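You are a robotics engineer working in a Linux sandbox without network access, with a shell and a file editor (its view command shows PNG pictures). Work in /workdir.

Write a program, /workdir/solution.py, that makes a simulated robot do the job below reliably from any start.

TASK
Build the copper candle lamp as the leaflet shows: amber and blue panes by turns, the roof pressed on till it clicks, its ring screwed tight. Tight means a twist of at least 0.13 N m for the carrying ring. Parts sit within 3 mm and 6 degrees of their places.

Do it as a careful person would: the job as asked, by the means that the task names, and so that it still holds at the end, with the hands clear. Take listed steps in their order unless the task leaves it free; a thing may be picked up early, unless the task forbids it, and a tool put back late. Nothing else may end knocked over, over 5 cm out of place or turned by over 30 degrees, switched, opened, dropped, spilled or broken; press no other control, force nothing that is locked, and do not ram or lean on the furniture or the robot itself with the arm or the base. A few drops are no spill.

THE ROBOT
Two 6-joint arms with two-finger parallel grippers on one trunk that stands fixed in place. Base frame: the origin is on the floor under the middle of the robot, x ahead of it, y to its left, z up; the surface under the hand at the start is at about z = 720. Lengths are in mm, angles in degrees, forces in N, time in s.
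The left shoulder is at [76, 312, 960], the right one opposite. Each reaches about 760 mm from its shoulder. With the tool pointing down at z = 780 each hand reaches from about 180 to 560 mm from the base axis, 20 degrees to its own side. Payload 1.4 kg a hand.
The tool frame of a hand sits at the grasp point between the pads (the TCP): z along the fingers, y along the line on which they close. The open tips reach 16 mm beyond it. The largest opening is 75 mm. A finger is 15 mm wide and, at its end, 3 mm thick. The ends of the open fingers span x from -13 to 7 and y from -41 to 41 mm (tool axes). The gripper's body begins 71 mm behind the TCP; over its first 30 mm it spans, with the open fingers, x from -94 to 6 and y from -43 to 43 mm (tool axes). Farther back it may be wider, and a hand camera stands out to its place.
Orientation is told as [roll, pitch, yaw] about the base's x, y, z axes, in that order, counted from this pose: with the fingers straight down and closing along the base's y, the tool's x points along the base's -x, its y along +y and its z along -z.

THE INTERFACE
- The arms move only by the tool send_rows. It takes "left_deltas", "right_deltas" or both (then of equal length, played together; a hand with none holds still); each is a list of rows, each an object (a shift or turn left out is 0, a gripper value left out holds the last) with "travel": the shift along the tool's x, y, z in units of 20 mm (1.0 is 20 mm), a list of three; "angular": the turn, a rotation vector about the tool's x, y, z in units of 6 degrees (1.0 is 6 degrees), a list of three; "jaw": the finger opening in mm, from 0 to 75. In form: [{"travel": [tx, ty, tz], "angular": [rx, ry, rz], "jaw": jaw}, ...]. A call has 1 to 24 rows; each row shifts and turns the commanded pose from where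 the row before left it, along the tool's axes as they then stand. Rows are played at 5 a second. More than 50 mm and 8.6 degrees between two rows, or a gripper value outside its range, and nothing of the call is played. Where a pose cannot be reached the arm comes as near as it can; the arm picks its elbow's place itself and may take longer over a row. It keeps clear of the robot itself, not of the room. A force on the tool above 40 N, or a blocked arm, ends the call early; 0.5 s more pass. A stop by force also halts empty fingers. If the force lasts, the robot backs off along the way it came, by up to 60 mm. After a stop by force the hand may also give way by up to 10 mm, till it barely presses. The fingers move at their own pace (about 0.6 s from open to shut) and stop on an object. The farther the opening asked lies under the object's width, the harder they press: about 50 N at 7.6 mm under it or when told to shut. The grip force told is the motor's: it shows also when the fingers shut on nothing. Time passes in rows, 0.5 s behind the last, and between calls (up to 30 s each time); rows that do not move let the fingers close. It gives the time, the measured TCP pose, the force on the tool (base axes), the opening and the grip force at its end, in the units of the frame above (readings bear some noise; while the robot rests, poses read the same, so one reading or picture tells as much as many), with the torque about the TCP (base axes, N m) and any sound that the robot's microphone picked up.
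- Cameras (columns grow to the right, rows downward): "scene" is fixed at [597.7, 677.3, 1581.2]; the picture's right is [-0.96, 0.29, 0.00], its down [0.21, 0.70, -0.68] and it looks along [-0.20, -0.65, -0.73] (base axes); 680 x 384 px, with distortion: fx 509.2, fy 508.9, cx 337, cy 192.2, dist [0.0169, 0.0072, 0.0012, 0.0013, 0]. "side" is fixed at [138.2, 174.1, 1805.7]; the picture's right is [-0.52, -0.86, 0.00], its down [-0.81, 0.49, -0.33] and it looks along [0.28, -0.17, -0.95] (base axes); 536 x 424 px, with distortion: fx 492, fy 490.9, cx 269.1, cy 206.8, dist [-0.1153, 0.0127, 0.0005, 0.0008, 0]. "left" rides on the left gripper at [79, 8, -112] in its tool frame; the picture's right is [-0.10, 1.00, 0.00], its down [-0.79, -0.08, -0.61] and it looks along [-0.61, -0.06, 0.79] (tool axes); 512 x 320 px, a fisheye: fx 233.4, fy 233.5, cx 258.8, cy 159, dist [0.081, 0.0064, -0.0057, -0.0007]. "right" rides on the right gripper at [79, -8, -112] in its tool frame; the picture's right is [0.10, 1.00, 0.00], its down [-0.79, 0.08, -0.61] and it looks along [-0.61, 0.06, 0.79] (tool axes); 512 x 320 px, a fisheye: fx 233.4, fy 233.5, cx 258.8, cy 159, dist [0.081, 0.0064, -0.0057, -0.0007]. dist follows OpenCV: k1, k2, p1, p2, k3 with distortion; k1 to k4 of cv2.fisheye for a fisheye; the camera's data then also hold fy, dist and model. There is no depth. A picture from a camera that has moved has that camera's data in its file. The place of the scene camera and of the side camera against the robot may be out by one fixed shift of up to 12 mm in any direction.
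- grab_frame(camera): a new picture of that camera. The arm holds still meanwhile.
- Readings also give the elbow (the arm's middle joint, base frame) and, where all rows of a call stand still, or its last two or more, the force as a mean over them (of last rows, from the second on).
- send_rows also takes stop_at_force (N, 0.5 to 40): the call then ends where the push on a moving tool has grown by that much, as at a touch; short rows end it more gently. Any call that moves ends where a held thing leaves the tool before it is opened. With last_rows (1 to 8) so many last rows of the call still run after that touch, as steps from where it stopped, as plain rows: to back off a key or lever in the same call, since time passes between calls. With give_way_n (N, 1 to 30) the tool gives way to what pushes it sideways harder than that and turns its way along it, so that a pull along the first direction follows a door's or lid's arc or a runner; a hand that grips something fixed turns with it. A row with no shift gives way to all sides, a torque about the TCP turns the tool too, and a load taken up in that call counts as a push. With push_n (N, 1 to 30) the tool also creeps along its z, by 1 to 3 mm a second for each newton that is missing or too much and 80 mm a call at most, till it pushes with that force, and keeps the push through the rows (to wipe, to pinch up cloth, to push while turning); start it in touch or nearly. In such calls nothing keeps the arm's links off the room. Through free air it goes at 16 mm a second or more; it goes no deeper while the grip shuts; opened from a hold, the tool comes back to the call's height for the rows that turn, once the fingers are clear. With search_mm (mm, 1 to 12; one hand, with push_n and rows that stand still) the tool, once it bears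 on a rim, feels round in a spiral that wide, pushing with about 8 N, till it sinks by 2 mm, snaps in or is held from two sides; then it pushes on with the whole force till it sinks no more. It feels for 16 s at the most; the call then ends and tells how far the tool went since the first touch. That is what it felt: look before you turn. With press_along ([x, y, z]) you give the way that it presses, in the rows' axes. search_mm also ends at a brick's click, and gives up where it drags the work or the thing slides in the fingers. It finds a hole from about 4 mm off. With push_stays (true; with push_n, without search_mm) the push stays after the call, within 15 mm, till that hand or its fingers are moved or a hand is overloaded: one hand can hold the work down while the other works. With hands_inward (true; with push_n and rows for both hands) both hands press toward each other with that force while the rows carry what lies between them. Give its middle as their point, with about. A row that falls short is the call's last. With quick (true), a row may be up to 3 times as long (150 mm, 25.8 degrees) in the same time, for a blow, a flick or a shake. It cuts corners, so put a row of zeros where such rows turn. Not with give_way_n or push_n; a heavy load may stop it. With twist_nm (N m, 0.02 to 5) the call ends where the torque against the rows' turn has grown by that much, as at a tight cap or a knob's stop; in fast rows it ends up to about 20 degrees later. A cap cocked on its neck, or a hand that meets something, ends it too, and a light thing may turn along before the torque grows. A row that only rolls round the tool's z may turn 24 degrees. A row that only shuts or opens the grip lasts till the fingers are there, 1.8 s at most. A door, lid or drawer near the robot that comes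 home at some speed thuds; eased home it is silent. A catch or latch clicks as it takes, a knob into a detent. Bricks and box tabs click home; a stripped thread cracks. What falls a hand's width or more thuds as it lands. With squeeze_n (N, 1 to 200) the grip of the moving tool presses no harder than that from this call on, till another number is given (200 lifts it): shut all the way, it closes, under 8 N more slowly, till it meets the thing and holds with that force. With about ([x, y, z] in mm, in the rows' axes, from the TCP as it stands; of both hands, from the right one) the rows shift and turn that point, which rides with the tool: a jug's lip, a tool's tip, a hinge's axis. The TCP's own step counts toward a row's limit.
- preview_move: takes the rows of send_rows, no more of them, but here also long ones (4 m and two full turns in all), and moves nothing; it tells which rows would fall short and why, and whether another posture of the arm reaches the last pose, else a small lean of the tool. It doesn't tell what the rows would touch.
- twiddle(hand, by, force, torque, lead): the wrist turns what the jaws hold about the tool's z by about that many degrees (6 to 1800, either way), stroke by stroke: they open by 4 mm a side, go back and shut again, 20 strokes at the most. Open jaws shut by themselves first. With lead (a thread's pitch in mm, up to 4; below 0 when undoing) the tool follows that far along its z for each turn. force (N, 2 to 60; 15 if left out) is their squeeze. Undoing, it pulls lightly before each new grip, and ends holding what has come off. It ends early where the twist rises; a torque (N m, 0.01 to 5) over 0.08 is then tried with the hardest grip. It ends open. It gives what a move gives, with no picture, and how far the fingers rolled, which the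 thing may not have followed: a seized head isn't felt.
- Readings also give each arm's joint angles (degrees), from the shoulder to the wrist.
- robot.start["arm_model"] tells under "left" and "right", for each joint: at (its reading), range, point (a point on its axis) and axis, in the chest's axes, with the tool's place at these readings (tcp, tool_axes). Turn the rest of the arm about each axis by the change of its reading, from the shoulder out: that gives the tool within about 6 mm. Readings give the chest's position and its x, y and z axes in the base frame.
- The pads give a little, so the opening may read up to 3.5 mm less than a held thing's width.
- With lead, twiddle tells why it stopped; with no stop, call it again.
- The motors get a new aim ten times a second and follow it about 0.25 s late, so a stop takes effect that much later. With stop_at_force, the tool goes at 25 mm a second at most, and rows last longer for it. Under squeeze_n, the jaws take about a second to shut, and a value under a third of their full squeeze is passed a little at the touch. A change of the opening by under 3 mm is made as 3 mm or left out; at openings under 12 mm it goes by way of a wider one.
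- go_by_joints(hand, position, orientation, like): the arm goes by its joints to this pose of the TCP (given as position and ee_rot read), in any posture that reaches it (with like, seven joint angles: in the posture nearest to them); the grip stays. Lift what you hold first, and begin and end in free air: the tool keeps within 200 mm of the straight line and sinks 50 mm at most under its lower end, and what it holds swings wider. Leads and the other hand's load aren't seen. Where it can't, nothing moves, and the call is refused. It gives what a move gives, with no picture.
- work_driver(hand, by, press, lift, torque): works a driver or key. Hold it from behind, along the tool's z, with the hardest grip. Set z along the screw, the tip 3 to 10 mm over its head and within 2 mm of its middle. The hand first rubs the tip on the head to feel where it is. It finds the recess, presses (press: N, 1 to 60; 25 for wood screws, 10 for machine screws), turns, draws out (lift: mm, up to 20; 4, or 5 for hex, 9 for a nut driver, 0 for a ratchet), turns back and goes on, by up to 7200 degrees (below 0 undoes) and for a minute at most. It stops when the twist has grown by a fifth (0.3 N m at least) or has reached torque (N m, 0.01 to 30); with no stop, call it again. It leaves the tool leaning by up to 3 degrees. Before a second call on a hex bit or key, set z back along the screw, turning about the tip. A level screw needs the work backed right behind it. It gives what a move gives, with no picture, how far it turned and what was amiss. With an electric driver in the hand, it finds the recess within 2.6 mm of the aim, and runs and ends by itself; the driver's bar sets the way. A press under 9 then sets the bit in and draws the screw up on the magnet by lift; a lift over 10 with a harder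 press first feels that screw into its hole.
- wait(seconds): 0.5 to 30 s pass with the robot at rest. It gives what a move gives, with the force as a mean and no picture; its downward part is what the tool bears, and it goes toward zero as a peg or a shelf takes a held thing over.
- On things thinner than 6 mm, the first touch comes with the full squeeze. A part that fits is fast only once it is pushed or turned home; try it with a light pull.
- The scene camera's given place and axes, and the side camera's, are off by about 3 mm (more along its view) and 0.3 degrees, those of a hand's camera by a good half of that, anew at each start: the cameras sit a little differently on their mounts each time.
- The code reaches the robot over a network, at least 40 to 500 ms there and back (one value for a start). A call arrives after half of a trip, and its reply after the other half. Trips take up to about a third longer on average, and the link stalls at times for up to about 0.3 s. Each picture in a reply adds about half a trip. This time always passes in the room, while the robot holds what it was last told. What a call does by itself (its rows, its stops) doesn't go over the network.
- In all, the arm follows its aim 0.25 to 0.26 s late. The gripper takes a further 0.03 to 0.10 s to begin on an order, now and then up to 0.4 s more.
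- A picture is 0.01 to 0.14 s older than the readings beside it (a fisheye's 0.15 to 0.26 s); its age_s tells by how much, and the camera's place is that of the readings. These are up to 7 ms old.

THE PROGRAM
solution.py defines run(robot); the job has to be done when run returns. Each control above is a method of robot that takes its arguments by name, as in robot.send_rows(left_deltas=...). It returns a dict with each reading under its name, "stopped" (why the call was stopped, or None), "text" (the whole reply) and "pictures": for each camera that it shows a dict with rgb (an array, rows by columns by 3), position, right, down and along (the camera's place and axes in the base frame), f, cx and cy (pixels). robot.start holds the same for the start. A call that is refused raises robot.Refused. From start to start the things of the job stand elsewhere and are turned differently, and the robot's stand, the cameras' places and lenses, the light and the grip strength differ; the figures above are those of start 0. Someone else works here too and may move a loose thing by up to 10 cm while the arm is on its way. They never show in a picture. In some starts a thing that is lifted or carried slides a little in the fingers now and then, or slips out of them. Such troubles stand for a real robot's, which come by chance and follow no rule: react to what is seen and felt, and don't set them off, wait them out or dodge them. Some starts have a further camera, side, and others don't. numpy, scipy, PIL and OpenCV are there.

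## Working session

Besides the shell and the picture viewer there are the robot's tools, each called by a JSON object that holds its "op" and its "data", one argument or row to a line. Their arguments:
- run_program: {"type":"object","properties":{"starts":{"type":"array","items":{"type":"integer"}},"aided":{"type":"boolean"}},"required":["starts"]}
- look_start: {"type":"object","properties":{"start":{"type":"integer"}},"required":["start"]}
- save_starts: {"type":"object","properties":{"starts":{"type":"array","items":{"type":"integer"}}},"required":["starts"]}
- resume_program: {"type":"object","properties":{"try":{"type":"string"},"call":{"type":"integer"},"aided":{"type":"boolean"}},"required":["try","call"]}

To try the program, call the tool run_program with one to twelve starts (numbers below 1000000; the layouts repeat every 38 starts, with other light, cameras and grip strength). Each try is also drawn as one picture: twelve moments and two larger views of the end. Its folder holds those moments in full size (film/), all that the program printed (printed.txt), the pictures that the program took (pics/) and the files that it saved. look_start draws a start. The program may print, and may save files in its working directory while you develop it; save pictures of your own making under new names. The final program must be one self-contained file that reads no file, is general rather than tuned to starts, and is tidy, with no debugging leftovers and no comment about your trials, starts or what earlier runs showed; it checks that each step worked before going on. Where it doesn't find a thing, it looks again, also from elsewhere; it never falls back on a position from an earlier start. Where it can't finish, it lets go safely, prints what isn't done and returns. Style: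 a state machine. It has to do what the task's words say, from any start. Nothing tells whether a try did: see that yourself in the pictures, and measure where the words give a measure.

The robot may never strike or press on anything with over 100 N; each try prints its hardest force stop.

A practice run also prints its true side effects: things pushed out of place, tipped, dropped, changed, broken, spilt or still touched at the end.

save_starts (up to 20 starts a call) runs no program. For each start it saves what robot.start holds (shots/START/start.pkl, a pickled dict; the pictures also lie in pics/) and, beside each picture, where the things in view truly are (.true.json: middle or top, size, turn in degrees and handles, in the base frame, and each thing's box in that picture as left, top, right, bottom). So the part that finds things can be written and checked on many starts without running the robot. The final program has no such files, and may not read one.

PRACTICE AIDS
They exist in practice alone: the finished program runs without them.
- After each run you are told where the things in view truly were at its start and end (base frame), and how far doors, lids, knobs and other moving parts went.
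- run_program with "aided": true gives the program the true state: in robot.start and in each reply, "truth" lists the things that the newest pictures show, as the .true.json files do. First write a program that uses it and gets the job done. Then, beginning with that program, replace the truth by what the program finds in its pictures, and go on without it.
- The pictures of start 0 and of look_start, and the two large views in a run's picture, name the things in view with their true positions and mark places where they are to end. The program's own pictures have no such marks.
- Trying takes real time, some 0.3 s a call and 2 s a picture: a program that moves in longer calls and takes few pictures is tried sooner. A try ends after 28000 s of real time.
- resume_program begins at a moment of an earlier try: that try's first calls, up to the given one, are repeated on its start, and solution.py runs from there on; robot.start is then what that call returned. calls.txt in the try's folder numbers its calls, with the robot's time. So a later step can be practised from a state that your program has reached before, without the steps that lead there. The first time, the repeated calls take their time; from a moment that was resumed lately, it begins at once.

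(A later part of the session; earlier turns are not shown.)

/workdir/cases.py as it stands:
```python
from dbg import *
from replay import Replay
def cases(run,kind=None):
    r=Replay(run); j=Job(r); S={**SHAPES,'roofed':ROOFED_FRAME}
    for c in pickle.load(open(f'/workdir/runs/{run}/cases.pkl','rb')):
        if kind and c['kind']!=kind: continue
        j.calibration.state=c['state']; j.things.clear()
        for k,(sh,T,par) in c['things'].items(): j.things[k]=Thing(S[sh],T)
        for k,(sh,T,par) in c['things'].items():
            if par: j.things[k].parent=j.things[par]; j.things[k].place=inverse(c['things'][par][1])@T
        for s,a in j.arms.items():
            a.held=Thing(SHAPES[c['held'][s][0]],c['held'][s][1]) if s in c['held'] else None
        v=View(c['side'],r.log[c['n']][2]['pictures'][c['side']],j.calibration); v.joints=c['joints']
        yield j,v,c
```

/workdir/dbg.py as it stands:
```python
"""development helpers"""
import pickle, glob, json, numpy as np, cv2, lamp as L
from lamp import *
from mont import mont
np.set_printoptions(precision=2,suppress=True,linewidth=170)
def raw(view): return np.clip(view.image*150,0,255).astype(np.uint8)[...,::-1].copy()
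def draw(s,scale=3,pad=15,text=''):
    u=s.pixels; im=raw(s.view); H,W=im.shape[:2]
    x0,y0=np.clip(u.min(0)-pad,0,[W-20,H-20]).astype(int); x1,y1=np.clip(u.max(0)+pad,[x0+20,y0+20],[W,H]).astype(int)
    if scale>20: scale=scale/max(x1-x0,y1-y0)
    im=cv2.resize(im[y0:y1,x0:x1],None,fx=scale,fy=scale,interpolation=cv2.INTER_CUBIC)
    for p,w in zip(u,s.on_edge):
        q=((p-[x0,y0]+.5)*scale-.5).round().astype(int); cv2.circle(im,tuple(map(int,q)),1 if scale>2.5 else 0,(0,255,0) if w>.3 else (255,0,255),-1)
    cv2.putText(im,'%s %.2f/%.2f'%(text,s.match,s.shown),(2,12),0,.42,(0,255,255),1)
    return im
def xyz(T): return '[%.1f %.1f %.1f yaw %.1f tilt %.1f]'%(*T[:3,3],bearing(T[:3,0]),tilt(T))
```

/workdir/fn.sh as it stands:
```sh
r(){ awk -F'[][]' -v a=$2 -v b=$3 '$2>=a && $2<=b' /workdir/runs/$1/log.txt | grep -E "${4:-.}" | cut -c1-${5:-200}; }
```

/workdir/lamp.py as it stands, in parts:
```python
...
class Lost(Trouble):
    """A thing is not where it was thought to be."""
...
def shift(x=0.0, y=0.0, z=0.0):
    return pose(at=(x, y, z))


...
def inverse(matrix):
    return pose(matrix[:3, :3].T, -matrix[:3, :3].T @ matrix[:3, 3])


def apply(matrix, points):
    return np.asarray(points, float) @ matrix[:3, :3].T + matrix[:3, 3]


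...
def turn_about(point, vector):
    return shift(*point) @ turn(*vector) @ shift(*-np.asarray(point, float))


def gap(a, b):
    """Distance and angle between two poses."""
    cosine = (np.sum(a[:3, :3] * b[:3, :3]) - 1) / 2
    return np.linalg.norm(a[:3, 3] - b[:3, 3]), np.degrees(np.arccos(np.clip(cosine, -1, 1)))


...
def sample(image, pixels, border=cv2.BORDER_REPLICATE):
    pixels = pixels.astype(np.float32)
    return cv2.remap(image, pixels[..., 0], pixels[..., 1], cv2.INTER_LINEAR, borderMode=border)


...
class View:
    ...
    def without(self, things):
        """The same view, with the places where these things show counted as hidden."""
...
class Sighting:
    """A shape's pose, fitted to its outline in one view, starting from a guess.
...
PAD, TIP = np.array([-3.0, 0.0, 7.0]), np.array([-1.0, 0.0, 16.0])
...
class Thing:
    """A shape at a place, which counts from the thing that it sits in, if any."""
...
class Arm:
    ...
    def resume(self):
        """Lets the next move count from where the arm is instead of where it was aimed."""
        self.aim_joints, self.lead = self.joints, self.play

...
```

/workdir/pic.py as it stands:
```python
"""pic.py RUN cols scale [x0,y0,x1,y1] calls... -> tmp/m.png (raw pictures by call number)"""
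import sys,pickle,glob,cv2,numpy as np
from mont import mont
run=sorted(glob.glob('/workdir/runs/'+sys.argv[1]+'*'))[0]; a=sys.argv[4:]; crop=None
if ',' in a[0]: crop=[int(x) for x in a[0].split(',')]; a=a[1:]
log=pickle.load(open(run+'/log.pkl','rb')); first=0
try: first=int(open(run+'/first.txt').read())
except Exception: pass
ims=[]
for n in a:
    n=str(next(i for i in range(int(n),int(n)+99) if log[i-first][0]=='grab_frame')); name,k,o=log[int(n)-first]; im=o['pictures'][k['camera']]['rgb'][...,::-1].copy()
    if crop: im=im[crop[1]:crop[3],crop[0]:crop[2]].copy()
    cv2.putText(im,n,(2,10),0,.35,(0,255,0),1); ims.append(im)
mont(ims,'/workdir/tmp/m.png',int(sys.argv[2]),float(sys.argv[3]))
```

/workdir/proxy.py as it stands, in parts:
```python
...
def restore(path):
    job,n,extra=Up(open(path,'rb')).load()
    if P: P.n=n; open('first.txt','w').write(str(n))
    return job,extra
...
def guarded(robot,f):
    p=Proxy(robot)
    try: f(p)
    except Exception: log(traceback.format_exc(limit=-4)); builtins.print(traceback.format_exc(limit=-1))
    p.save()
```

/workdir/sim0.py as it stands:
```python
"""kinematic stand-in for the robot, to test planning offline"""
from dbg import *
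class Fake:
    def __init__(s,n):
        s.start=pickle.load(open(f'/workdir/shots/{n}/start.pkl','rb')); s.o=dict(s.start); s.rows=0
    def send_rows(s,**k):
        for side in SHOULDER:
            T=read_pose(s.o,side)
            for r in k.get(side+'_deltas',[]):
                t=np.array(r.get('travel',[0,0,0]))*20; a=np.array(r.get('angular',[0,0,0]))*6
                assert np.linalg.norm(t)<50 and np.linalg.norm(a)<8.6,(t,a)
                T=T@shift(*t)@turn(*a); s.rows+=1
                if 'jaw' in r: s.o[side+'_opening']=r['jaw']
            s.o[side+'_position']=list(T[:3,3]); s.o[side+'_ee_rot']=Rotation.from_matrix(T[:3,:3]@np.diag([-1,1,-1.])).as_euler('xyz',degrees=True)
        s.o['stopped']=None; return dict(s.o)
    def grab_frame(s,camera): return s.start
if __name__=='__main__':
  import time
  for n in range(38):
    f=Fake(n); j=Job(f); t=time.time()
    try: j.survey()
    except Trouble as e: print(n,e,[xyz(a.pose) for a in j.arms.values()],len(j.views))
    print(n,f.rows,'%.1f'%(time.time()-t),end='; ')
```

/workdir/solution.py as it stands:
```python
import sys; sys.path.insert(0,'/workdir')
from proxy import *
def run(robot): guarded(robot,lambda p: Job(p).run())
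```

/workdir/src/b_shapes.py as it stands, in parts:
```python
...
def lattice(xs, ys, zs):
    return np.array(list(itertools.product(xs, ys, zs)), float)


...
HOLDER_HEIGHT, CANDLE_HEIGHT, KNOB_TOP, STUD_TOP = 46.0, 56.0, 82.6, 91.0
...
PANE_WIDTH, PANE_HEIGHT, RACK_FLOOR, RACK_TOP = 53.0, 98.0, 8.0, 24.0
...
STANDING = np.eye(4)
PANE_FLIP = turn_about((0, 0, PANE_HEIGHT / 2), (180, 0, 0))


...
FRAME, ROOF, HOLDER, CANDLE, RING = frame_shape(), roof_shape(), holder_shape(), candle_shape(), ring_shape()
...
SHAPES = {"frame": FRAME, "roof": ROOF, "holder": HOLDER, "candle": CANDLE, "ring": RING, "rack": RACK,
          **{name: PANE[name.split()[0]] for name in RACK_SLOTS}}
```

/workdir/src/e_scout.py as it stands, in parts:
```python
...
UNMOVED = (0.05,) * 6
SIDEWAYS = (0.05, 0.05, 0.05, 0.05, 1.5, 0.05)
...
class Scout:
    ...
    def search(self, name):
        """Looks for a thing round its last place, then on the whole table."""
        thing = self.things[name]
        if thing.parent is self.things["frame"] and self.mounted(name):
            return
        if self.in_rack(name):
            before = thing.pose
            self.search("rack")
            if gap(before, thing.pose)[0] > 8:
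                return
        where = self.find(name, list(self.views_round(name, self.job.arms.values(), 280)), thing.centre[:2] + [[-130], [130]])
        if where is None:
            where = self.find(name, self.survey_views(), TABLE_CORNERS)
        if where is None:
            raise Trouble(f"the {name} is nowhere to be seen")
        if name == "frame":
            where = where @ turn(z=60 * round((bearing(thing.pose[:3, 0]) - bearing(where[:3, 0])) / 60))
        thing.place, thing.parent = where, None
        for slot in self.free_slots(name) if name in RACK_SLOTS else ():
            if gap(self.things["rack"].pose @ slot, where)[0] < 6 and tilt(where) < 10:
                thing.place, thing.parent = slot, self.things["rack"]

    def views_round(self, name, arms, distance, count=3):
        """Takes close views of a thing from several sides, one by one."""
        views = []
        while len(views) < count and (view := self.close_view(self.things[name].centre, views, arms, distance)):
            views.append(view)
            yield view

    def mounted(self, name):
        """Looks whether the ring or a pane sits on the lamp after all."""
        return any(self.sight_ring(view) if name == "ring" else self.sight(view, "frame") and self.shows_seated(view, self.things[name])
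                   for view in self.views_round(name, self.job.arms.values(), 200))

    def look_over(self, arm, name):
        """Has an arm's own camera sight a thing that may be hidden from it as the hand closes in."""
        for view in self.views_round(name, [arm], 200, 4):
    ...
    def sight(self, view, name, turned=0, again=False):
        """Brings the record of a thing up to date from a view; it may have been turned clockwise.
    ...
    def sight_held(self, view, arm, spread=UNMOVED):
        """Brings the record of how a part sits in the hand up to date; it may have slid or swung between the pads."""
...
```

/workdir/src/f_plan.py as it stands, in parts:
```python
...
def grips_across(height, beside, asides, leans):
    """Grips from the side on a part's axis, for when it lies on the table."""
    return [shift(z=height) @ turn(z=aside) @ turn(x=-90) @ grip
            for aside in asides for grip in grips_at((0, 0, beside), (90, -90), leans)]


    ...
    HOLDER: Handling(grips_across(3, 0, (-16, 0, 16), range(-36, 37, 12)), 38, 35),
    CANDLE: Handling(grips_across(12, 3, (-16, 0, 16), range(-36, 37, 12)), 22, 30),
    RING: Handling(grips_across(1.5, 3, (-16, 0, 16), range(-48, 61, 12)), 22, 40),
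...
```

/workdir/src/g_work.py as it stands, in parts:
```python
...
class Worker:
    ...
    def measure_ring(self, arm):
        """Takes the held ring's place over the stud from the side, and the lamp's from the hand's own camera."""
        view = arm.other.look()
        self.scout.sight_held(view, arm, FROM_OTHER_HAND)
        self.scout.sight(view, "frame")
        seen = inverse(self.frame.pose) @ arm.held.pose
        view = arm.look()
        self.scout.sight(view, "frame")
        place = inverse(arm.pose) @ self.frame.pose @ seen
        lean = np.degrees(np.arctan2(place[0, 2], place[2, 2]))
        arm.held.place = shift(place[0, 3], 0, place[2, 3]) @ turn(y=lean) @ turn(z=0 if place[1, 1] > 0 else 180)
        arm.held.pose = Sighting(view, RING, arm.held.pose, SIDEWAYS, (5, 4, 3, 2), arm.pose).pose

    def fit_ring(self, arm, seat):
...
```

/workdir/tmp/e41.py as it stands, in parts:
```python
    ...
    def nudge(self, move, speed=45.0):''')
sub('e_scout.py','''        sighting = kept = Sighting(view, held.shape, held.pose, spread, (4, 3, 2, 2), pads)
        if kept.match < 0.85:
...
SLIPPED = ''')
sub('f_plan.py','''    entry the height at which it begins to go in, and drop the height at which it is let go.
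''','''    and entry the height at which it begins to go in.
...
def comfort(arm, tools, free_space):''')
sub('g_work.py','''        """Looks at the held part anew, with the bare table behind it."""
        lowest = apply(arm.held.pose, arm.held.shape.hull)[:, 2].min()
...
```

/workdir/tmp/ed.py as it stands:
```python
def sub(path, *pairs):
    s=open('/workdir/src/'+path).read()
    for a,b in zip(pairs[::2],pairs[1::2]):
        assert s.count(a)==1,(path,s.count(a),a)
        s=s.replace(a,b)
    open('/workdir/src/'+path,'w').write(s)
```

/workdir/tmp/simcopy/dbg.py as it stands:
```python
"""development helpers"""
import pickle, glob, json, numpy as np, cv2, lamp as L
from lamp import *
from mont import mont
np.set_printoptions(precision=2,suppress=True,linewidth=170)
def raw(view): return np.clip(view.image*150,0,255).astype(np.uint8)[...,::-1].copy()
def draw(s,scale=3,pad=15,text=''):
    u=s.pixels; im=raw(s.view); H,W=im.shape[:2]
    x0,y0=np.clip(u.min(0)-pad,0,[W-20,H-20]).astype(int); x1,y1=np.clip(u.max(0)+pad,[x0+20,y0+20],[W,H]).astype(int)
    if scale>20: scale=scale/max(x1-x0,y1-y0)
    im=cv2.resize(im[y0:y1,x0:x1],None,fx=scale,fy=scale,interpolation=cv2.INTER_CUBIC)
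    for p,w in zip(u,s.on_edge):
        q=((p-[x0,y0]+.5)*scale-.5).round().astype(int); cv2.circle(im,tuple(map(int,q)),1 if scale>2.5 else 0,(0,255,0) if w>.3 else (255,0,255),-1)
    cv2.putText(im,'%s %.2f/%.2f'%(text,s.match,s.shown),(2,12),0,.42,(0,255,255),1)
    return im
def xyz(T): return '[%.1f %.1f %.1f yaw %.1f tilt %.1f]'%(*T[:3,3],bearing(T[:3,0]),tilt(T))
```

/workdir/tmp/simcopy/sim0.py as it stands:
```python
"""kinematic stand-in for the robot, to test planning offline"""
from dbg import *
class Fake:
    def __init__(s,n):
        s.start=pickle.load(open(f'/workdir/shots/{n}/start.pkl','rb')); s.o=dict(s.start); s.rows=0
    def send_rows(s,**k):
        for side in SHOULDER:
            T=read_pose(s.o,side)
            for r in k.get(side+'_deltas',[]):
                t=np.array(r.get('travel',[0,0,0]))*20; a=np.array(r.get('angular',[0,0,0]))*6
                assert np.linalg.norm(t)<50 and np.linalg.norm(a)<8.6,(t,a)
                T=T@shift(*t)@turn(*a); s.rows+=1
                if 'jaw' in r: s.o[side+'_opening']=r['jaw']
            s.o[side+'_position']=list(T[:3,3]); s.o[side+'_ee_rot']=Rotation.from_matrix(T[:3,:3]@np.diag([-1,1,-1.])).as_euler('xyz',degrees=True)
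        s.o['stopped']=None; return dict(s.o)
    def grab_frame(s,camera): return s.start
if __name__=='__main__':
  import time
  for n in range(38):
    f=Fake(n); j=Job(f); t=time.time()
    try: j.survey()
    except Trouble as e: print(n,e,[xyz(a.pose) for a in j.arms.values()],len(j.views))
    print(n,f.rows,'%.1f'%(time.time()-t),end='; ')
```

```bash
cd /workdir/tmp && cat > e42.py <<'E'
from ed import sub
sub('g_work.py','''        arm.held.pose = Sighting(view, RING, arm.held.pose, SIDEWAYS, (5, 4, 3, 2), arm.pose).pose
''','''        self.scout.sight_held(view, arm, SIDEWAYS)
''')
sub('f_plan.py','grips_across(12, 3,','grips_across(9, 3,')
sub('b_shapes.py','''PANE_FLIP = turn_about((0, 0, PANE_HEIGHT / 2), (180, 0, 0))
''','''PANE_FLIP, CANDLE_FLIP = (turn_about((0, 0, height / 2), (180, 0, 0)) for height in (PANE_HEIGHT, CANDLE_HEIGHT))
''')
sub('e_scout.py','''                thing.place, thing.parent = slot, self.things["rack"]

''','''                thing.place, thing.parent = slot, self.things["rack"]
        if name == "candle" and thing.lying:
            self.find_wick(thing)

    def find_wick(self, candle):
        """Turns the record of a lying candle end for end if the dark wick shows at its foot."""
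        beyond, darkness = lattice(*[np.linspace(-3, 3, 9)] * 2, CANDLE_HEIGHT + np.arange(2, 5)), np.zeros(2)
        for view in self.views_round("candle", self.job.arms.values(), 180):
            self.sight(view, "candle", again=True)
            pixels = view.pixels(np.array([apply(inverse(view.camera) @ candle.pose @ end, beyond) for end in (STANDING, CANDLE_FLIP)]))
            brightness = sample(view.image, pixels).mean(2)
            darkness += np.median(brightness, axis=1) - brightness.min(1)
        if darkness[1] > darkness[0]:
            candle.pose = candle.pose @ CANDLE_FLIP

''')
E
python e42.py; cd ..; ./build.sh
cat > t83.py <<'E'
from cases import *
class A: pass
import collections
cnt=collections.Counter()
for s in list(range(66,76))+[91,93]:
    run='040_start%d'%s
    for j,v,c in cases(run,'held'):
        name,hp,tool=c['held'][c['arm']]; a=A(); a.pose=tool; a.held=Thing(SHAPES[name],hp); sp=UNMOVED if tuple(c['spread'])==UNMOVED else c['spread']
        vv=v.without([t for t in j.things.values() if t.shape.colour is a.held.shape.colour is copper])
        k=Sighting(vv,a.held.shape,hp,sp,(4,3,2,2),tool@shift(*PAD))
        cnt['all']+=1
        if k.match>=0.6: continue
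        r=j.scout.sight_held(v,a,sp); cnt['low']+=1
        if r.match>k.match+0.1: print(s,c['n'],name,'%.2f->%.2f'%(k.match,r.match),np.round(gap(k.pose,r.pose),1))
print(cnt)
E
timeout 550 python t83.py
```

```text
66 109 amber pane 3 0.26->0.93 [10.6  1.6]
66 159 amber pane 1 0.46->0.82 [5.8 3.6]
66 175 amber pane 1 0.51->0.87 [7.8 5.2]
66 223 amber pane 2 0.52->0.95 [11.4  1.5]
66 248 blue pane 2 0.58->0.94 [9.6 7.4]
66 256 blue pane 2 0.28->0.93 [12.3  7.2]
66 328 blue pane 1 0.53->0.94 [5.5 3.1]
66 409 ring 0.00->0.68 [9.5 2.1]
67 174 amber pane 3 0.58->0.94 [9.5 7.6]
67 246 blue pane 1 0.54->0.78 [1.4 0.6]
67 270 blue pane 2 0.34->0.96 [1.7 0.5]
67 361 ring 0.12->0.70 [6.4 7.1]
67 370 ring 0.57->0.76 [2.5 4.8]
67 386 ring 0.32->0.79 [1.2 0.8]
67 388 ring 0.44->0.79 [1.2 1.3]
67 392 ring 0.11->0.64 [4.3 3.6]
67 398 ring 0.48->0.70 [1.2 2.7]
67 406 ring 0.10->0.60 [3.3 4. ]
67 428 ring 0.56->0.80 [2.8 4.7]
67 434 ring 0.53->0.71 [1.3 1.3]
68 164 amber pane 3 0.37->0.59 [1.6 0.7]
68 195 amber pane 1 0.46->0.74 [1.3 0.7]
68 244 blue pane 1 0.59->0.95 [1.5 0.5]
68 368 ring 0.46->0.86 [1.7 4.4]
68 371 ring 0.55->0.75 [2.3 4.3]
69 306 amber pane 3 0.32->0.58 [1.9 0.9]
69 320 amber pane 3 0.44->0.62 [2.3 1. ]
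69 363 amber pane 1 0.53->0.86 [6.  4.3]
69 420 blue pane 1 0.43->0.96 [3.  0.5]
69 467 blue pane 2 0.36->0.96 [5.  0.3]
69 469 blue pane 2 0.49->0.96 [1.3 0.6]
69 481 blue pane 2 0.40->0.95 [8.  4.5]
69 485 blue pane 2 0.22->0.96 [8.7 5.5]
69 487 blue pane 2 0.48->0.95 [1.5 0.4]
69 538 roof 0.50->0.71 [2.  1.9]
70 185 amber pane 3 0.54->0.86 [2.4 1.4]
70 479 ring 0.56->0.86 [1.2 2.4]
70 483 ring 0.46->0.71 [3.5 5.6]
70 491 ring 0.52->0.76 [2.2 4.6]
71 128 amber pane 2 0.53->0.94 [1.3 0.2]
71 130 amber pane 2 0.54->0.93 [1.1 0.2]
71 159 amber pane 1 0.56->0.75 [1.2 0.6]
71 190 amber pane 3 0.59->0.83 [0.4 0.6]
71 254 blue pane 1 0.46->0.93 [1.4 0.6]
71 373 ring 0.46->0.74 [2.  0.4]
71 376 ring 0.33->0.87 [3.8 1.4]
71 380 ring 0.47->0.85 [1.2 1.5]
72 99 candle 0.45->0.65 [4.8 0.3]
72 158 amber pane 1 0.60->0.81 [0.7 0.3]
72 176 amber pane 1 0.58->0.76 [1.3 0.8]
72 186 amber pane 1 0.46->0.73 [0.8 0.8]
72 188 amber pane 1 0.30->0.65 [1.7 0.8]
72 209 amber pane 2 0.55->0.74 [0.8 0.6]
72 240 blue pane 2 0.53->0.96 [8.6 0.1]
72 303 blue pane 3 0.55->0.95 [5.3 3.4]
72 340 blue pane 1 0.47->0.93 [3.6 0.3]
72 441 ring 0.47->0.68 [6.2 7.9]
72 443 ring 0.60->0.87 [3.9 7.3]
72 447 ring 0.59->0.85 [1.2 0.5]
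73 139 amber pane 2 0.40->0.96 [1.6 0.8]
73 176 amber pane 3 0.30->0.91 [9.7 6.2]
73 206 amber pane 1 0.13->0.56 [1.8 1. ]
73 233 blue pane 1 0.58->0.96 [1.3 0.7]
73 245 blue pane 1 0.33->0.93 [5.  2.2]
73 313 blue pane 2 0.21->0.72 [2.1 1.3]
73 426 ring 0.60->0.88 [0.9 0.9]
74 89 candle 0.59->0.82 [7.9 4.3]
74 263 blue pane 2 0.45->0.96 [1.5 0.3]
74 267 blue pane 2 0.55->0.96 [5.6 3.9]
74 396 ring 0.43->0.86 [1.9 2.9]
75 149 amber pane 2 0.60->0.92 [1.6 0.8]
75 214 amber pane 1 0.48->0.79 [1.5 0.8]
75 291 blue pane 2 0.27->0.76 [2.7 0.7]
75 525 ring 0.20->0.78 [2.9 4.4]
75 537 ring 0.50->0.67 [0.6 0.7]
75 541 ring 0.26->0.78 [1.2 0.7]
93 300 amber pane 2 0.52->0.95 [1.1 0.3]
93 400 amber pane 3 0.44->0.95 [15.1  0.6]
93 402 amber pane 3 0.33->0.86 [15.5  0.5]
93 404 amber pane 3 0.24->0.81 [16.4  0.6]
93 406 amber pane 3 0.32->0.85 [16.1  0.7]
93 408 amber pane 3 0.22->0.76 [15.6  0.4]
93 410 amber pane 3 0.21->0.76 [15.6  0.6]
93 412 amber pane 3 0.20->0.85 [15.6  0.5]
93 417 amber pane 3 0.41->0.96 [15.5  0.8]
93 421 amber pane 3 0.34->0.82 [15.5  0.4]
93 423 amber pane 3 0.26->0.76 [15.3  0.5]
93 427 amber pane 3 0.25->0.77 [15.3  0.7]
93 433 amber pane 3 0.06->0.81 [40.2 23.4]
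93 440 amber pane 3 0.06->0.78 [40.7 24. ]
93 447 amber pane 3 0.07->0.79 [40.7 24.1]
93 454 amber pane 3 0.07->0.78 [40.5 24.2]
93 461 amber pane 3 0.07->0.79 [39.8 22.8]
Counter({'all': 919, 'low': 183})
```

```bash
cd /workdir && cat sim1.py | head -70; ls runs/040_start91/ | head -40; tail -5 runs/040_start91/calls.txt
```

```text
"""whole job on a kinematic stand-in with perfect sight: tests plans and routes offline"""
import sys,time,builtins
from dbg import *
from sim0 import Fake
from lay import layout
class Refused(Exception): pass
Fake.Refused=Refused
Fake.wait=lambda s,seconds: dict(s.o)
def truth_things(n):
    D=layout(n); T={}
    def std(name):
        t=D[name][0]; return shift(*t['centre'][:2],TABLE)@turn(z=t['yaw'])
    T['frame']=std('copper frame'); T['roof']=std('copper roof'); T['holder']=std('candle holder'); T['candle']=std('short candle')
    t=D['carrying ring'][0]
    if t['tilt']>45:
        r=turn(z=t['yaw'])@RING.rests[0][0]; T['ring']=shift(*(np.array(t['centre'])-apply(r,RING.centre))[:2],TABLE)@r
    else: T['ring']=std('carrying ring')
    P={c:np.array([t['centre'][:2] for t in D[c+' pane']]) for c in ('amber','blue')}
    mid=np.vstack(list(P.values())).mean(0); best=None
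    for yaw in (90,-90):
        R=shift(*mid,TABLE)@turn(z=D['blue pane'][0]['yaw']+yaw)
        e=sum(np.linalg.norm(P[k.split()[0]]-(R@s)[:2,3],axis=1).min() for k,s in RACK_SLOTS.items())
        if best is None or e<best[0]: best=(e,R)
    T['rack']=best[1]
    front=np.min([t['centre'][:2] for t in D['button peg']],0)[0]-129 if 'button peg' in D else 300
    return T,front,best[0]
def patch():
    Arm.look=lambda a: None
    Scout.sight=lambda s,v,name,turned=0,again=False: None
    Scout.sight_held=lambda *a,**k: type('S',(),{'match':1})
    Scout.shows_seated=staticmethod(lambda *a,**k: True)
    def ros(s,v,guess,turned=0):
        p=inverse(s.things['frame'].pose)@guess; return shift(z=min(p[2,3],197))@turn(z=bearing(p[:3,0]))
    Scout.ring_on_stud=ros
    def close_on(a,h): a.jaws(h.width); return True
    Arm.close_on=close_on
    def press(a,force,rows=2,**k):
        h=HANDLING[a.held.shape]; z=(inverse(a.job.things['frame'].pose)@a.held.pose)[2,3]
        a.glide(shift(z=h.seats[0][2,3]+1-z)@a.aim)
    Arm.press=press
    pr=Worker.press_roof
    def press_roof(w,arm,grip): w.sounds.add(CLICK); L.print('press%s%.0f'%(arm.side[0].upper(),180-tilt(grip))); pr(w,arm,grip)
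    Worker.press_roof=press_roof
    tr=Worker.turn_ring
    def turn_ring(w,arm,h,angle):
        tr(w,arm,h,angle); w.total=getattr(w,'total',0)+angle; return w.total>1000,w.total>1100
    Worker.turn_ring=turn_ring
def play(n,move=None,seed=0):
    f=Fake(n); j=Job(f); T,front,err=truth_things(n); out=[]
    rng=np.random.default_rng(seed)
    def survey(s=None):
        for a in j.arms.values(): a.park()
        for k,v in T.items(): j.things[k]=Thing(SHAPES[k],v)
        j.things.update({p:Thing(SHAPES[p],s,j.things['rack']) for p,s in RACK_SLOTS.items()})
        j.room.front=front; j.room.top=TABLE; [j.room.add(k,v) for k,v in list(j.things.items())]
        if move: move(j,rng)
    j.scout.survey=survey
    L.print=lambda *a: out.append('!'+' '.join(map(str,a)))
    for nm in ('slide_frame','move_part','pick','screw'):
        def wrapper(nm=nm,g=getattr(j,nm)):
            p=j.plan
            if nm=='screw': j.n=getattr(j,'n',0)+1
            else: out.append('%s%s%s%.2f%s'%({'pick':'','slide_frame':'SLIDE:','move_part':'MOVE:'}[nm],p.name[0]+p.name[-1],p.arm.side[0].upper(),p.rating,'*' if p.meeting else ''))
            return g()
        setattr(j,nm,wrapper)
    t=time.time(); j.run()
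    builtins.print(n,'err%.0f'%err if err>12 else '',' '.join(out),'strokes',getattr(j,'n',0),'rows',f.rows,'%.0fs'%(time.time()-t),flush=True)
    return j
if __name__=='__main__':
    patch()
calls.txt
cases.pkl
film
film.png
log.pkl
log.txt
pics
printed.txt
snap_choose43.pkl
snap_choose74.pkl
snap_put_in179.pkl
snap_put_in216.pkl
snap_put_in301.pkl
snap_put_in390.pkl
snap_put_in471.pkl
snap_put_in56.pkl
snap_put_in564.pkl
snap_put_in86.pkl
snap_recover174.pkl
snap_recover211.pkl
snap_recover296.pkl
snap_recover385.pkl
snap_recover466.pkl
snap_recover559.pkl
solution.py
tiles.pkl
650 1046.1 s send_rows
651 1047.5 s send_rows
652 1053.1 s send_rows
653 1054.7 s send_rows
654 1055.5 s send_rows
```

```bash
cd /workdir && cat > dev_resume.py <<'E'
import sys; sys.path.insert(0,'/workdir')
from proxy import *
def main(p):
    path,*opts=open('/workdir/resume.txt').read().split()
    job,name=restore('/workdir/runs/'+path)
    job.__dict__.setdefault('snug',False); job.scout.room=job.room
    stop=[o for o in opts if o.isdigit()]
    for o in opts:
        if o.startswith('lost:'):
            job.reply=p.start; job.setbacks=0; job.trouble=Lost(o[5:]); name='recover'
            for a in job.arms.values():
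                if a.held: job.things[a.held_name]=Thing(a.held.shape,shift(*eval(opts[-1]),TABLE))
                a.held=a.held_name=None; a.mishaps.clear(); a.resume()
    first=getattr(job,name)
    job.survey=lambda: (job.__dict__.pop('survey'), first())[1]
    if stop:
        n=len(job.left)-int(stop[0]); g=Job.choose
        Job.choose=lambda j: j.withdraw if len(j.left)<=n else g(j)
    job.run()
def run(robot): guarded(robot,main)
E
cp dev_resume.py solution.py; echo "040_start91/snap_put_in86.pkl 1" > resume.txt; cat runs/040_start91/printed.txt | tail -12 | cut -c1-200
(python sim1.py $(seq 0 2 37) > tmp/sim_a.txt 2>&1 &) 
```

```text
(no output)
```

{"op": "resume_program", "data": {
  "try": "040_start91",
  "call": 86
}}

```text
start 91: the program ran to its end; ended at 417 s after 153 calls; force stops 0; side effects: none; picture: runs/041_start91/film.png
truly, at the start (base frame, mm): copper frame middle [505.0, 19.0, 780.0], turned 94.0 degrees; candle holder middle [386.0, -43.0, 743.0], turned -11.0 degrees; short candle middle [398.0, 111.0, 750.0], turned 97.0 degrees; amber pane middle [434.0, 282.0, 777.0], turned -91.0 degrees; blue pane middle [432.0, 196.0, 777.0], turned -91.0 degrees; amber pane middle [482.0, 195.0, 777.0], turned -91.0 degrees; blue pane middle [484.0, 281.0, 777.0], turned -91.0 degrees; amber pane middle [534.0, 280.0, 777.0], turned -91.0 degrees; blue pane middle [532.0, 194.0, 777.0], turned -91.0 degrees; copper roof middle [510.0, -282.0, 765.0], turned -72.0 degrees; carrying ring middle [506.0, -136.0, 728.0], turned -27.0 degrees; pane rack middle [483.0, 238.0, 732.0], turned -91.0 degrees; button peg middle [490.0, 490.0, 748.0], turned 180.0 degrees; button peg middle [540.0, 490.0, 748.0],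 turned 180.0 degrees; cedar rail middle [595.0, 490.0, 801.0], turned -90.0 degrees; rail rack middle [575.0, 490.0, 733.0], turned -90.0 degrees
truly, at the end (base frame, mm): copper frame middle [504.0, 20.0, 780.0], turned 95.0 degrees; candle holder middle [505.0, 20.0, 756.0], turned 3.0 degrees; short candle middle [505.0, 20.0, 791.0], turned 90.0 degrees; amber pane middle [434.0, 282.0, 777.0], turned -91.0 degrees; blue pane middle [432.0, 196.0, 777.0], turned -91.0 degrees; amber pane middle [482.0, 195.0, 777.0], turned -91.0 degrees; blue pane middle [484.0, 281.0, 777.0], turned -91.0 degrees; amber pane middle [534.0, 280.0, 777.0], turned -91.0 degrees; blue pane middle [532.0, 194.0, 777.0], turned -91.0 degrees; copper roof middle [510.0, -282.0, 765.0], turned -72.0 degrees; carrying ring middle [506.0, -136.0, 728.0], turned -27.0 degrees; button peg middle [490.0, 490.0, 748.0], turned 180.0 degrees; pane rack middle [483.0, 238.0, 732.0], turned -91.0 degrees; button peg middle [540.0, 490.0, 748.0], turned 180.0 degrees; cedar rail middle [595.0, 490.0, 801.0], turned -90.0 degrees; rail rack middle [575.0, 490.0, 733.0], turned -90.0 degrees
```

```bash
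cd /workdir; . ./fn.sh; r 041_start91 86 260 'STATE|Setback|press|rel|held|cand ' 150 | head -90; cat tmp/sim_a.txt | cut -c1-220
```

```text
[86] STATE put_in ['candle'] candle left 0.99 meet=False spot=None t=131
[88]   rel [1.7 -2.8 135.7 yaw -55.1 tilt 0.7] F [-5.1, 2.4, -0.8] lag [ 1.6 -1.8  2.9] true 
[90]   rel [-0.8 -0.9 132.3 yaw -55.4 tilt 0.7] F [1.6, -1.1, 0.0] lag [ 1.7 -1.8  0.8] true 
[92]   rel [0.4 0.6 83.5 yaw -54.6 tilt 0.4] F [0.0, 0.1, 1.1] lag [ 1.  -0.2  3.7] true 
[94]   rel [0.7 0.1 66.2 yaw -54.6 tilt 0.5] F [-2.4, 0.6, 0.6] lag [ 1.1 -0.1  3.1] true 
[95]   press (5,) {'search_mm': 3} [0.2, -0.8, 8.2] None ['the left tool went since the first touch: [0.8, -0.5, -0.6]']
[96]   rel [1.7 -4.0 62.0 yaw -54.4 tilt 2.4] F [0.2, -0.8, 8.2] lag [0. 0. 0.] true 
[99]   rel [-0.6 3.9 78.1 yaw -54.9 tilt 0.1] F [0.6, -0.3, -1.2] lag [0.1 0.6 0.5] true 
[101]   rel [-0.8 4.4 68.9 yaw -54.9 tilt 0.2] F [0.3, -1.1, 0.5] lag [-1.7  1.4  4.7] true 
[103]   rel [-0.2 2.7 68.8 yaw -54.9 tilt 0.2] F [-3.3, 2.1, 0.6] lag [-1.2  1.3  4.7] true 
[104]   press (5,) {'search_mm': 3} [-3.4, -0.7, 4.7] None ['the left tool went since the first touch: [-0.5, 2.8, -0.5]']
[105]   rel [2.5 0.4 61.8 yaw -56.3 tilt 4.2] F [-3.4, -0.7, 4.7] lag [0. 0. 0.] true 
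[108]   rel [2.1 -1.0 80.3 yaw -55.2 tilt 0.3] F [-3.9, 2.6, -0.2] lag [1.8 0.4 3.4] true 
[110]   rel [1.4 -0.6 66.3 yaw -55.4 tilt 0.6] F [0.2, 0.5, 1.0] lag [1.  0.8 3.4] true 
[112]   rel [-0.6 0.1 63.8 yaw -55.0 tilt 0.7] F [3.6, -1.2, -0.6] lag [0.2 0.6 1.3] true 
[114]   rel [0.6 -0.0 63.0 yaw -54.5 tilt 0.3] F [3.8, -1.8, -0.3] lag [ 0.5  1.7 -0.2] true 
[116]   rel [1.0 -1.2 64.2 yaw -55.2 tilt 0.2] F [3.3, -2.3, -0.8] lag [ 0.8  1.7 -0.1] true 
[117]   press (5,) {'search_mm': 3} [3.3, -2.2, 7.5] None ['the left tool went since the first touch: [-1.3, -4.4, -6.9]']
[118]   rel [0.2 -11.4 56.1 yaw -55.6 tilt 6.3] F [3.3, -2.2, 7.5] lag [0. 0. 0.] true 
[119] Setback: the candle does not go into its seat
[119] STATE recover ['candle'] candle left 0.99 meet=False spot=None t=210
[124]   see held candle 0.37/0.66 ('grip', array([ 4.7, -1.4, 19. ]), 'tilt 0.8') 
[135] cand candle 3 [(0.37, 0.77, 407, -142, 0), (0.12, 0.62, 396, -150, 90), (0.1, 0.48, 394, -133, 90)]
[135] STATE choose ['candle'] candle left 0.99 meet=False spot=None t=237
[135] STATE pick ['candle'] candle right 0.76 meet=False spot=None t=237
[147]   see held candle 0.64/0.46 ('grip', array([-0.1,  0.6, 13.9]), 'tilt 0.3') 
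[147] STATE put_in ['candle'] candle right 0.76 meet=False spot=None t=249
[149]   rel [5.3 -1.1 134.3 yaw -5.1 tilt 0.3] F [-4.9, -3.2, 0.0] lag [5.  2.  1.1] true 
[151]   rel [-2.2 0.7 130.8 yaw -5.1 tilt 0.5] F [1.1, 0.2, -1.1] lag [ 2.7  1.4 -1.9] true 
[153]   rel [1.8 0.2 81.6 yaw -5.4 tilt 0.3] F [-0.1, 0.1, -0.1] lag [1.  1.6 1.3] true 
[155]   rel [3.0 -3.2 67.3 yaw -5.3 tilt 0.2] F [2.8, -0.1, 3.4] lag [2.4 2.  3.8] true 
[157]   rel [2.8 -2.4 67.5 yaw -5.2 tilt 0.9] F [2.5, 0.5, 5.1] lag [5.4 1.2 4.1] true 
[159]   rel [2.0 -0.6 67.6 yaw -4.8 tilt 0.6] F [-4.0, -3.1, 0.3] lag [5.7 2.1 4.2] true 
[161]   rel [0.4 -0.4 67.7 yaw -4.8 tilt 0.0] F [-0.7, -2.3, 1.2] lag [6.8 2.6 4.2] true 
[162]   press (5,) {'search_mm': 3} [3.6, -0.1, 7.4] None ['the right tool went since the first touch: [0.6, -0.7, -1.0]']
[163]   rel [2.1 -1.5 66.7 yaw -4.5 tilt 2.5] F [3.6, -0.1, 7.4] lag [0. 0. 0.] true 
[166]   rel [-4.6 3.8 82.8 yaw -5.2 tilt 0.6] F [-4.3, -3.2, -0.5] lag [-0.1  1.7  2.9] true 
[168]   rel [-3.8 -0.1 82.9 yaw -5.9 tilt 0.4] F [-3.8, -2.1, -0.1] lag [-0.1  0.7  2.9] true 
[170]   rel [-1.2 -3.2 67.2 yaw -5.6 tilt 0.3] F [-1.1, -1.0, 3.7] lag [ 0.7 -0.2  3.7] true 
[172]   rel [-1.5 -3.0 67.2 yaw -5.5 tilt 0.2] F [-2.2, -2.8, 2.1] lag [ 2.2 -1.1  4.1] true 
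[174]   rel [-1.6 -1.6 67.6 yaw -5.3 tilt 0.2] F [1.7, -1.4, 4.5] lag [ 2.1 -0.9  4.4] true 
[175]   STOP stopped in row 2 (right hand): it sank and bears again, or is held from two sides; the commanded pose is now the measured one
[175]   press (5,) {'search_mm': 3} [-0.1, -1.2, 0.6] None ['the right tool went since the first touch: [0.8, -0.8, -6.5]']
[176]   rel [1.7 -3.6 61.6 yaw -5.5 tilt 3.8] F [-0.1, -1.2, 0.6] lag [0. 0. 0.] true 
[179]   rel [1.4 -0.3 85.5 yaw -5.4 tilt 1.6] F [-3.7, -2.8, 0.2] lag [0.7 0.7 4.4] true 
[181]   rel [1.3 0.0 68.9 yaw -5.4 tilt 0.3] F [-5.4, -2.4, 3.3] lag [ 0.7 -0.9  5.2] true 
[182]   press (5,) {'search_mm': 3} [-2.6, -4.2, 6.6] None ['the right tool went since the first touch: [-0.2, 0.3, -0.6]']
[183]   rel [2.9 0.6 68.2 yaw -6.4 tilt 2.5] F [-2.6, -4.2, 6.6] lag [0. 0. 0.] true 
[184] Setback: the candle does not go into its seat
[184] STATE recover ['candle'] candle right 0.76 meet=False spot=None t=321
[189]   see held candle 0.76/0.46 ('grip', array([ 0.5,  0.6, 12.7]), 'tilt 0.4') 
[200] cand candle 3 [(0.35, 0.72, 411, -147, 0), (0.11, 0.37, 398, -125, 90), (0.08, 0.49, 338, -119, 89)]
[200] STATE choose ['candle'] candle right 0.76 meet=False spot=None t=348
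[200] STATE pick ['candle'] candle right 0.75 meet=False spot=None t=348
[214]   see held candle 0.69/0.48 ('grip', array([ 1.3,  0.4, 14.9]), 'tilt 0.0') 
[214] STATE put_in ['candle'] candle right 0.75 meet=False spot=None t=363
[216]   rel [-1.8 0.2 135.3 yaw -54.9 tilt 0.8] F [-3.2, -1.5, -0.6] lag [-0.5 -1.3  2.8] true 
[218]   rel [-0.7 -0.8 135.7 yaw -55.1 tilt 0.5] F [-3.5, -3.4, -1.6] lag [ 0.5 -2.5  3.3] true 
[220]   rel [-2.6 -1.1 82.0 yaw -55.0 tilt 0.4] F [0.2, 1.1, 0.7] lag [-0.6 -2.4  2.9] true 
[222]   rel [-1.4 -1.3 67.4 yaw -55.3 tilt 0.4] F [-2.2, -1.0, 2.1] lag [ 0.3 -2.   3.7] true 
[224]   rel [-0.1 -0.4 67.4 yaw -55.2 tilt 0.1] F [-2.1, -2.2, 1.7] lag [ 1.1 -1.6  3.6] true 
[225]   STOP stopped in row 2 (right hand): it sank and bears again, or is held from two sides; the commanded pose is now the measured one
[225]   press (5,) {'search_mm': 3} [-0.2, -1.0, 0.4] None ['the right tool went since the first touch: [-3.8, 0.2, -7.5]']
[226]   rel [-2.4 1.2 59.9 yaw -55.6 tilt 0.9] F [-0.2, -1.0, 0.4] lag [0. 0. 0.] true 
[229]   rel [-1.3 1.3 84.6 yaw -55.4 tilt 0.6] F [-3.5, -3.2, -0.1] lag [1.4 0.6 3.5] true 
[231]   rel [-1.1 1.0 66.8 yaw -55.5 tilt 0.2] F [-3.7, -2.0, -0.6] lag [1.  0.9 3.8] true 
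[232]   press (5,) {'search_mm': 3} [-5.3, -3.7, 5.7] None ['the right tool went since the first touch: [0.4, 0.5, 0.1]']
[233]   rel [0.0 -0.5 42.5 yaw -55.9 tilt 1.4] F [-5.3, -3.7, 5.7] lag [0. 0. 0.] true 
[235] STATE withdraw ['amber pane 1'] candle right 0.75 meet=False spot=None t=409
[239] STATE report ['amber pane 1'] candle right 0.75 meet=False spot=None t=417
0  hrR0.49 ceR0.80 SLIDE:feR0.40 a3L0.40 a2L0.43 a1L0.43 b3L0.45 b2L0.45 b1L0.45 rfR1.00 !pressL10 MOVE:rgR0.20 rgR0.65* !The lamp is built. strokes 12 rows 1857 27s
2  hrL0.49 ceL0.80 SLIDE:feR0.40 a1L0.40 a3L0.47 a2L0.47 b2L0.49 b1L0.49 b3L0.49 rfR0.98 !pressL10 rgR0.46* !The lamp is built. strokes 12 rows 1865 17s
4  hrL0.49 ceL0.80 SLIDE:feR0.40 a2L0.40 a1L0.45 a3L0.45 b3L0.47 b1L0.47 b2L0.47 rfR1.00 !pressL10 MOVE:rgR0.22 rgR0.62* !The lamp is built. strokes 12 rows 1894 21s
6  hrL0.49 ceL0.73 a3L0.40 a1L0.44 a2L0.44 b2L0.45 b1L0.45 b3L0.45 rfR1.00 !pressL10 MOVE:rgR0.21 rgR0.67* !The lamp is built. strokes 12 rows 1811 17s
8  hrL0.33 ceL0.69 SLIDE:feR0.40 a2L0.40 a3L0.41 a1L0.41 b1L0.41 b2L0.41 b3L0.41 rfR1.00 !pressL10 rgR0.40* !The lamp is built. strokes 12 rows 1828 16s
10  hrR0.49 ceR0.79 a2L0.37 a3L0.37 a1L0.37 b3L0.38 b1L0.38 b2L0.38 rfR0.99 !pressR10 rgR0.63* !The lamp is built. strokes 12 rows 1779 16s
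12  hrL0.37 MOVE:ceL0.24 ceL0.78 a2L0.40 a3L0.41 a1L0.41 b1L0.41 b2L0.41 b3L0.41 rfR1.00 !pressL10 MOVE:rgR0.18 rgR0.59* !The lamp is built. strokes 12 rows 1916 43s
14  MOVE:hrR0.43 hrR0.49 ceL0.79 SLIDE:feL0.40 a1L0.40 a3L0.47 a2L0.47 b3L0.48 b2L0.48 b1L0.48 rfR0.99 !pressL10 rgR0.66* !The lamp is built. strokes 12 rows 1911 25s
16  hrR0.49 ceR0.80 a2L0.34 a1L0.34 a3L0.34 b3L0.36 b1L0.36 b2L0.36 rfR1.00 !pressL10 rgR0.15* !The lamp is built. strokes 12 rows 1851 22s
18  hrL0.49 ceL0.71 SLIDE:feR0.40 a1L0.40 a3L0.48 a2L0.48 b3L0.48 b2L0.48 b1L0.48 rfR0.99 !pressL10 rgR0.51* !The lamp is built. strokes 12 rows 1835 21s
20  hrL0.40 ceL0.61 SLIDE:feR0.40 a2L0.40 a3L0.48 a1L0.48 b3L0.48 b2L0.48 b1L0.48 rfR1.00 !pressL10 MOVE:rgR0.11 rgR0.67* !The lamp is built. strokes 12 rows 1954 36s
22  hrR0.49 ceR0.79 SLIDE:feL0.40 a1L0.40 a3L0.48 a2L0.48 b3L0.48 b2L0.48 b1L0.48 rfR1.00 !pressL10 rgR0.66* !The lamp is built. strokes 12 rows 1821 21s
24  hrR0.49 ceL0.80 SLIDE:feR0.40 a2L0.40 a1L0.45 a3L0.45 b1L0.45 b2L0.45 b3L0.45 rfR1.00 !pressL10 rgR0.65* !Setback: the left arm can't reach along its line !The lamp is built. strokes 13 rows 1967 22s
26  hrL0.49 ceL0.76 SLIDE:feR0.40 a3L0.40 a2L0.48 a1L0.48 b1L0.48 b3L0.48 b2L0.48 rfR1.00 !pressL10 rgR0.63* !The lamp is built. strokes 12 rows 1848 22s
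28  hrR0.48 ceL0.80 a3L0.29 a1L0.29 a2L0.29 b2L0.29 b3L0.29 b1L0.29 rfR0.72 !pressR17 rgR0.44* !The lamp is built. strokes 12 rows 1790 18s
30  hrL0.30 ceL0.67 SLIDE:feL0.40 a2L0.40 a1L0.47 a3L0.47 b3L0.48 b2L0.48 b1L0.48 rfR0.95 !pressL10 rgR0.67* !The lamp is built. strokes 12 rows 1807 23s
32  hrR0.49 ceR0.80 SLIDE:feR0.30 a2L0.30 a3L0.30 a1L0.30 b3L0.33 b2L0.33 b1L0.33 rfR0.98 !pressL17 rgL0.25* !The lamp is built. strokes 12 rows 1764 31s
34  SLIDE:feL0.39 hrR0.39 ceL0.80 a3L0.12 a2L0.30 a1L0.30 b2L0.30 b1L0.30 b3L0.30 rfR0.93 !pressL17 rgR0.46* !The lamp is built. strokes 12 rows 1808 29s
36  hrL0.49 ceR0.80 SLIDE:feL0.40 a2L0.40 a1L0.48 a3L0.48 b3L0.48 b2L0.48 b1L0.48 rfR1.00 !pressL10 rgR0.67* !The lamp is built. strokes 12 rows 1881 23s
```

```bash
cd /workdir && (python sim1.py $(seq 1 2 37) > tmp/sim_b.txt 2>&1 &) ; python pic.py 041_start91 6 2.0 195,20,325,190 92 94 96 103 105 116 118 151 153 161 163 174 176 179 181 183 220 224 226 229 231 233 
```

```text
(no output)
```

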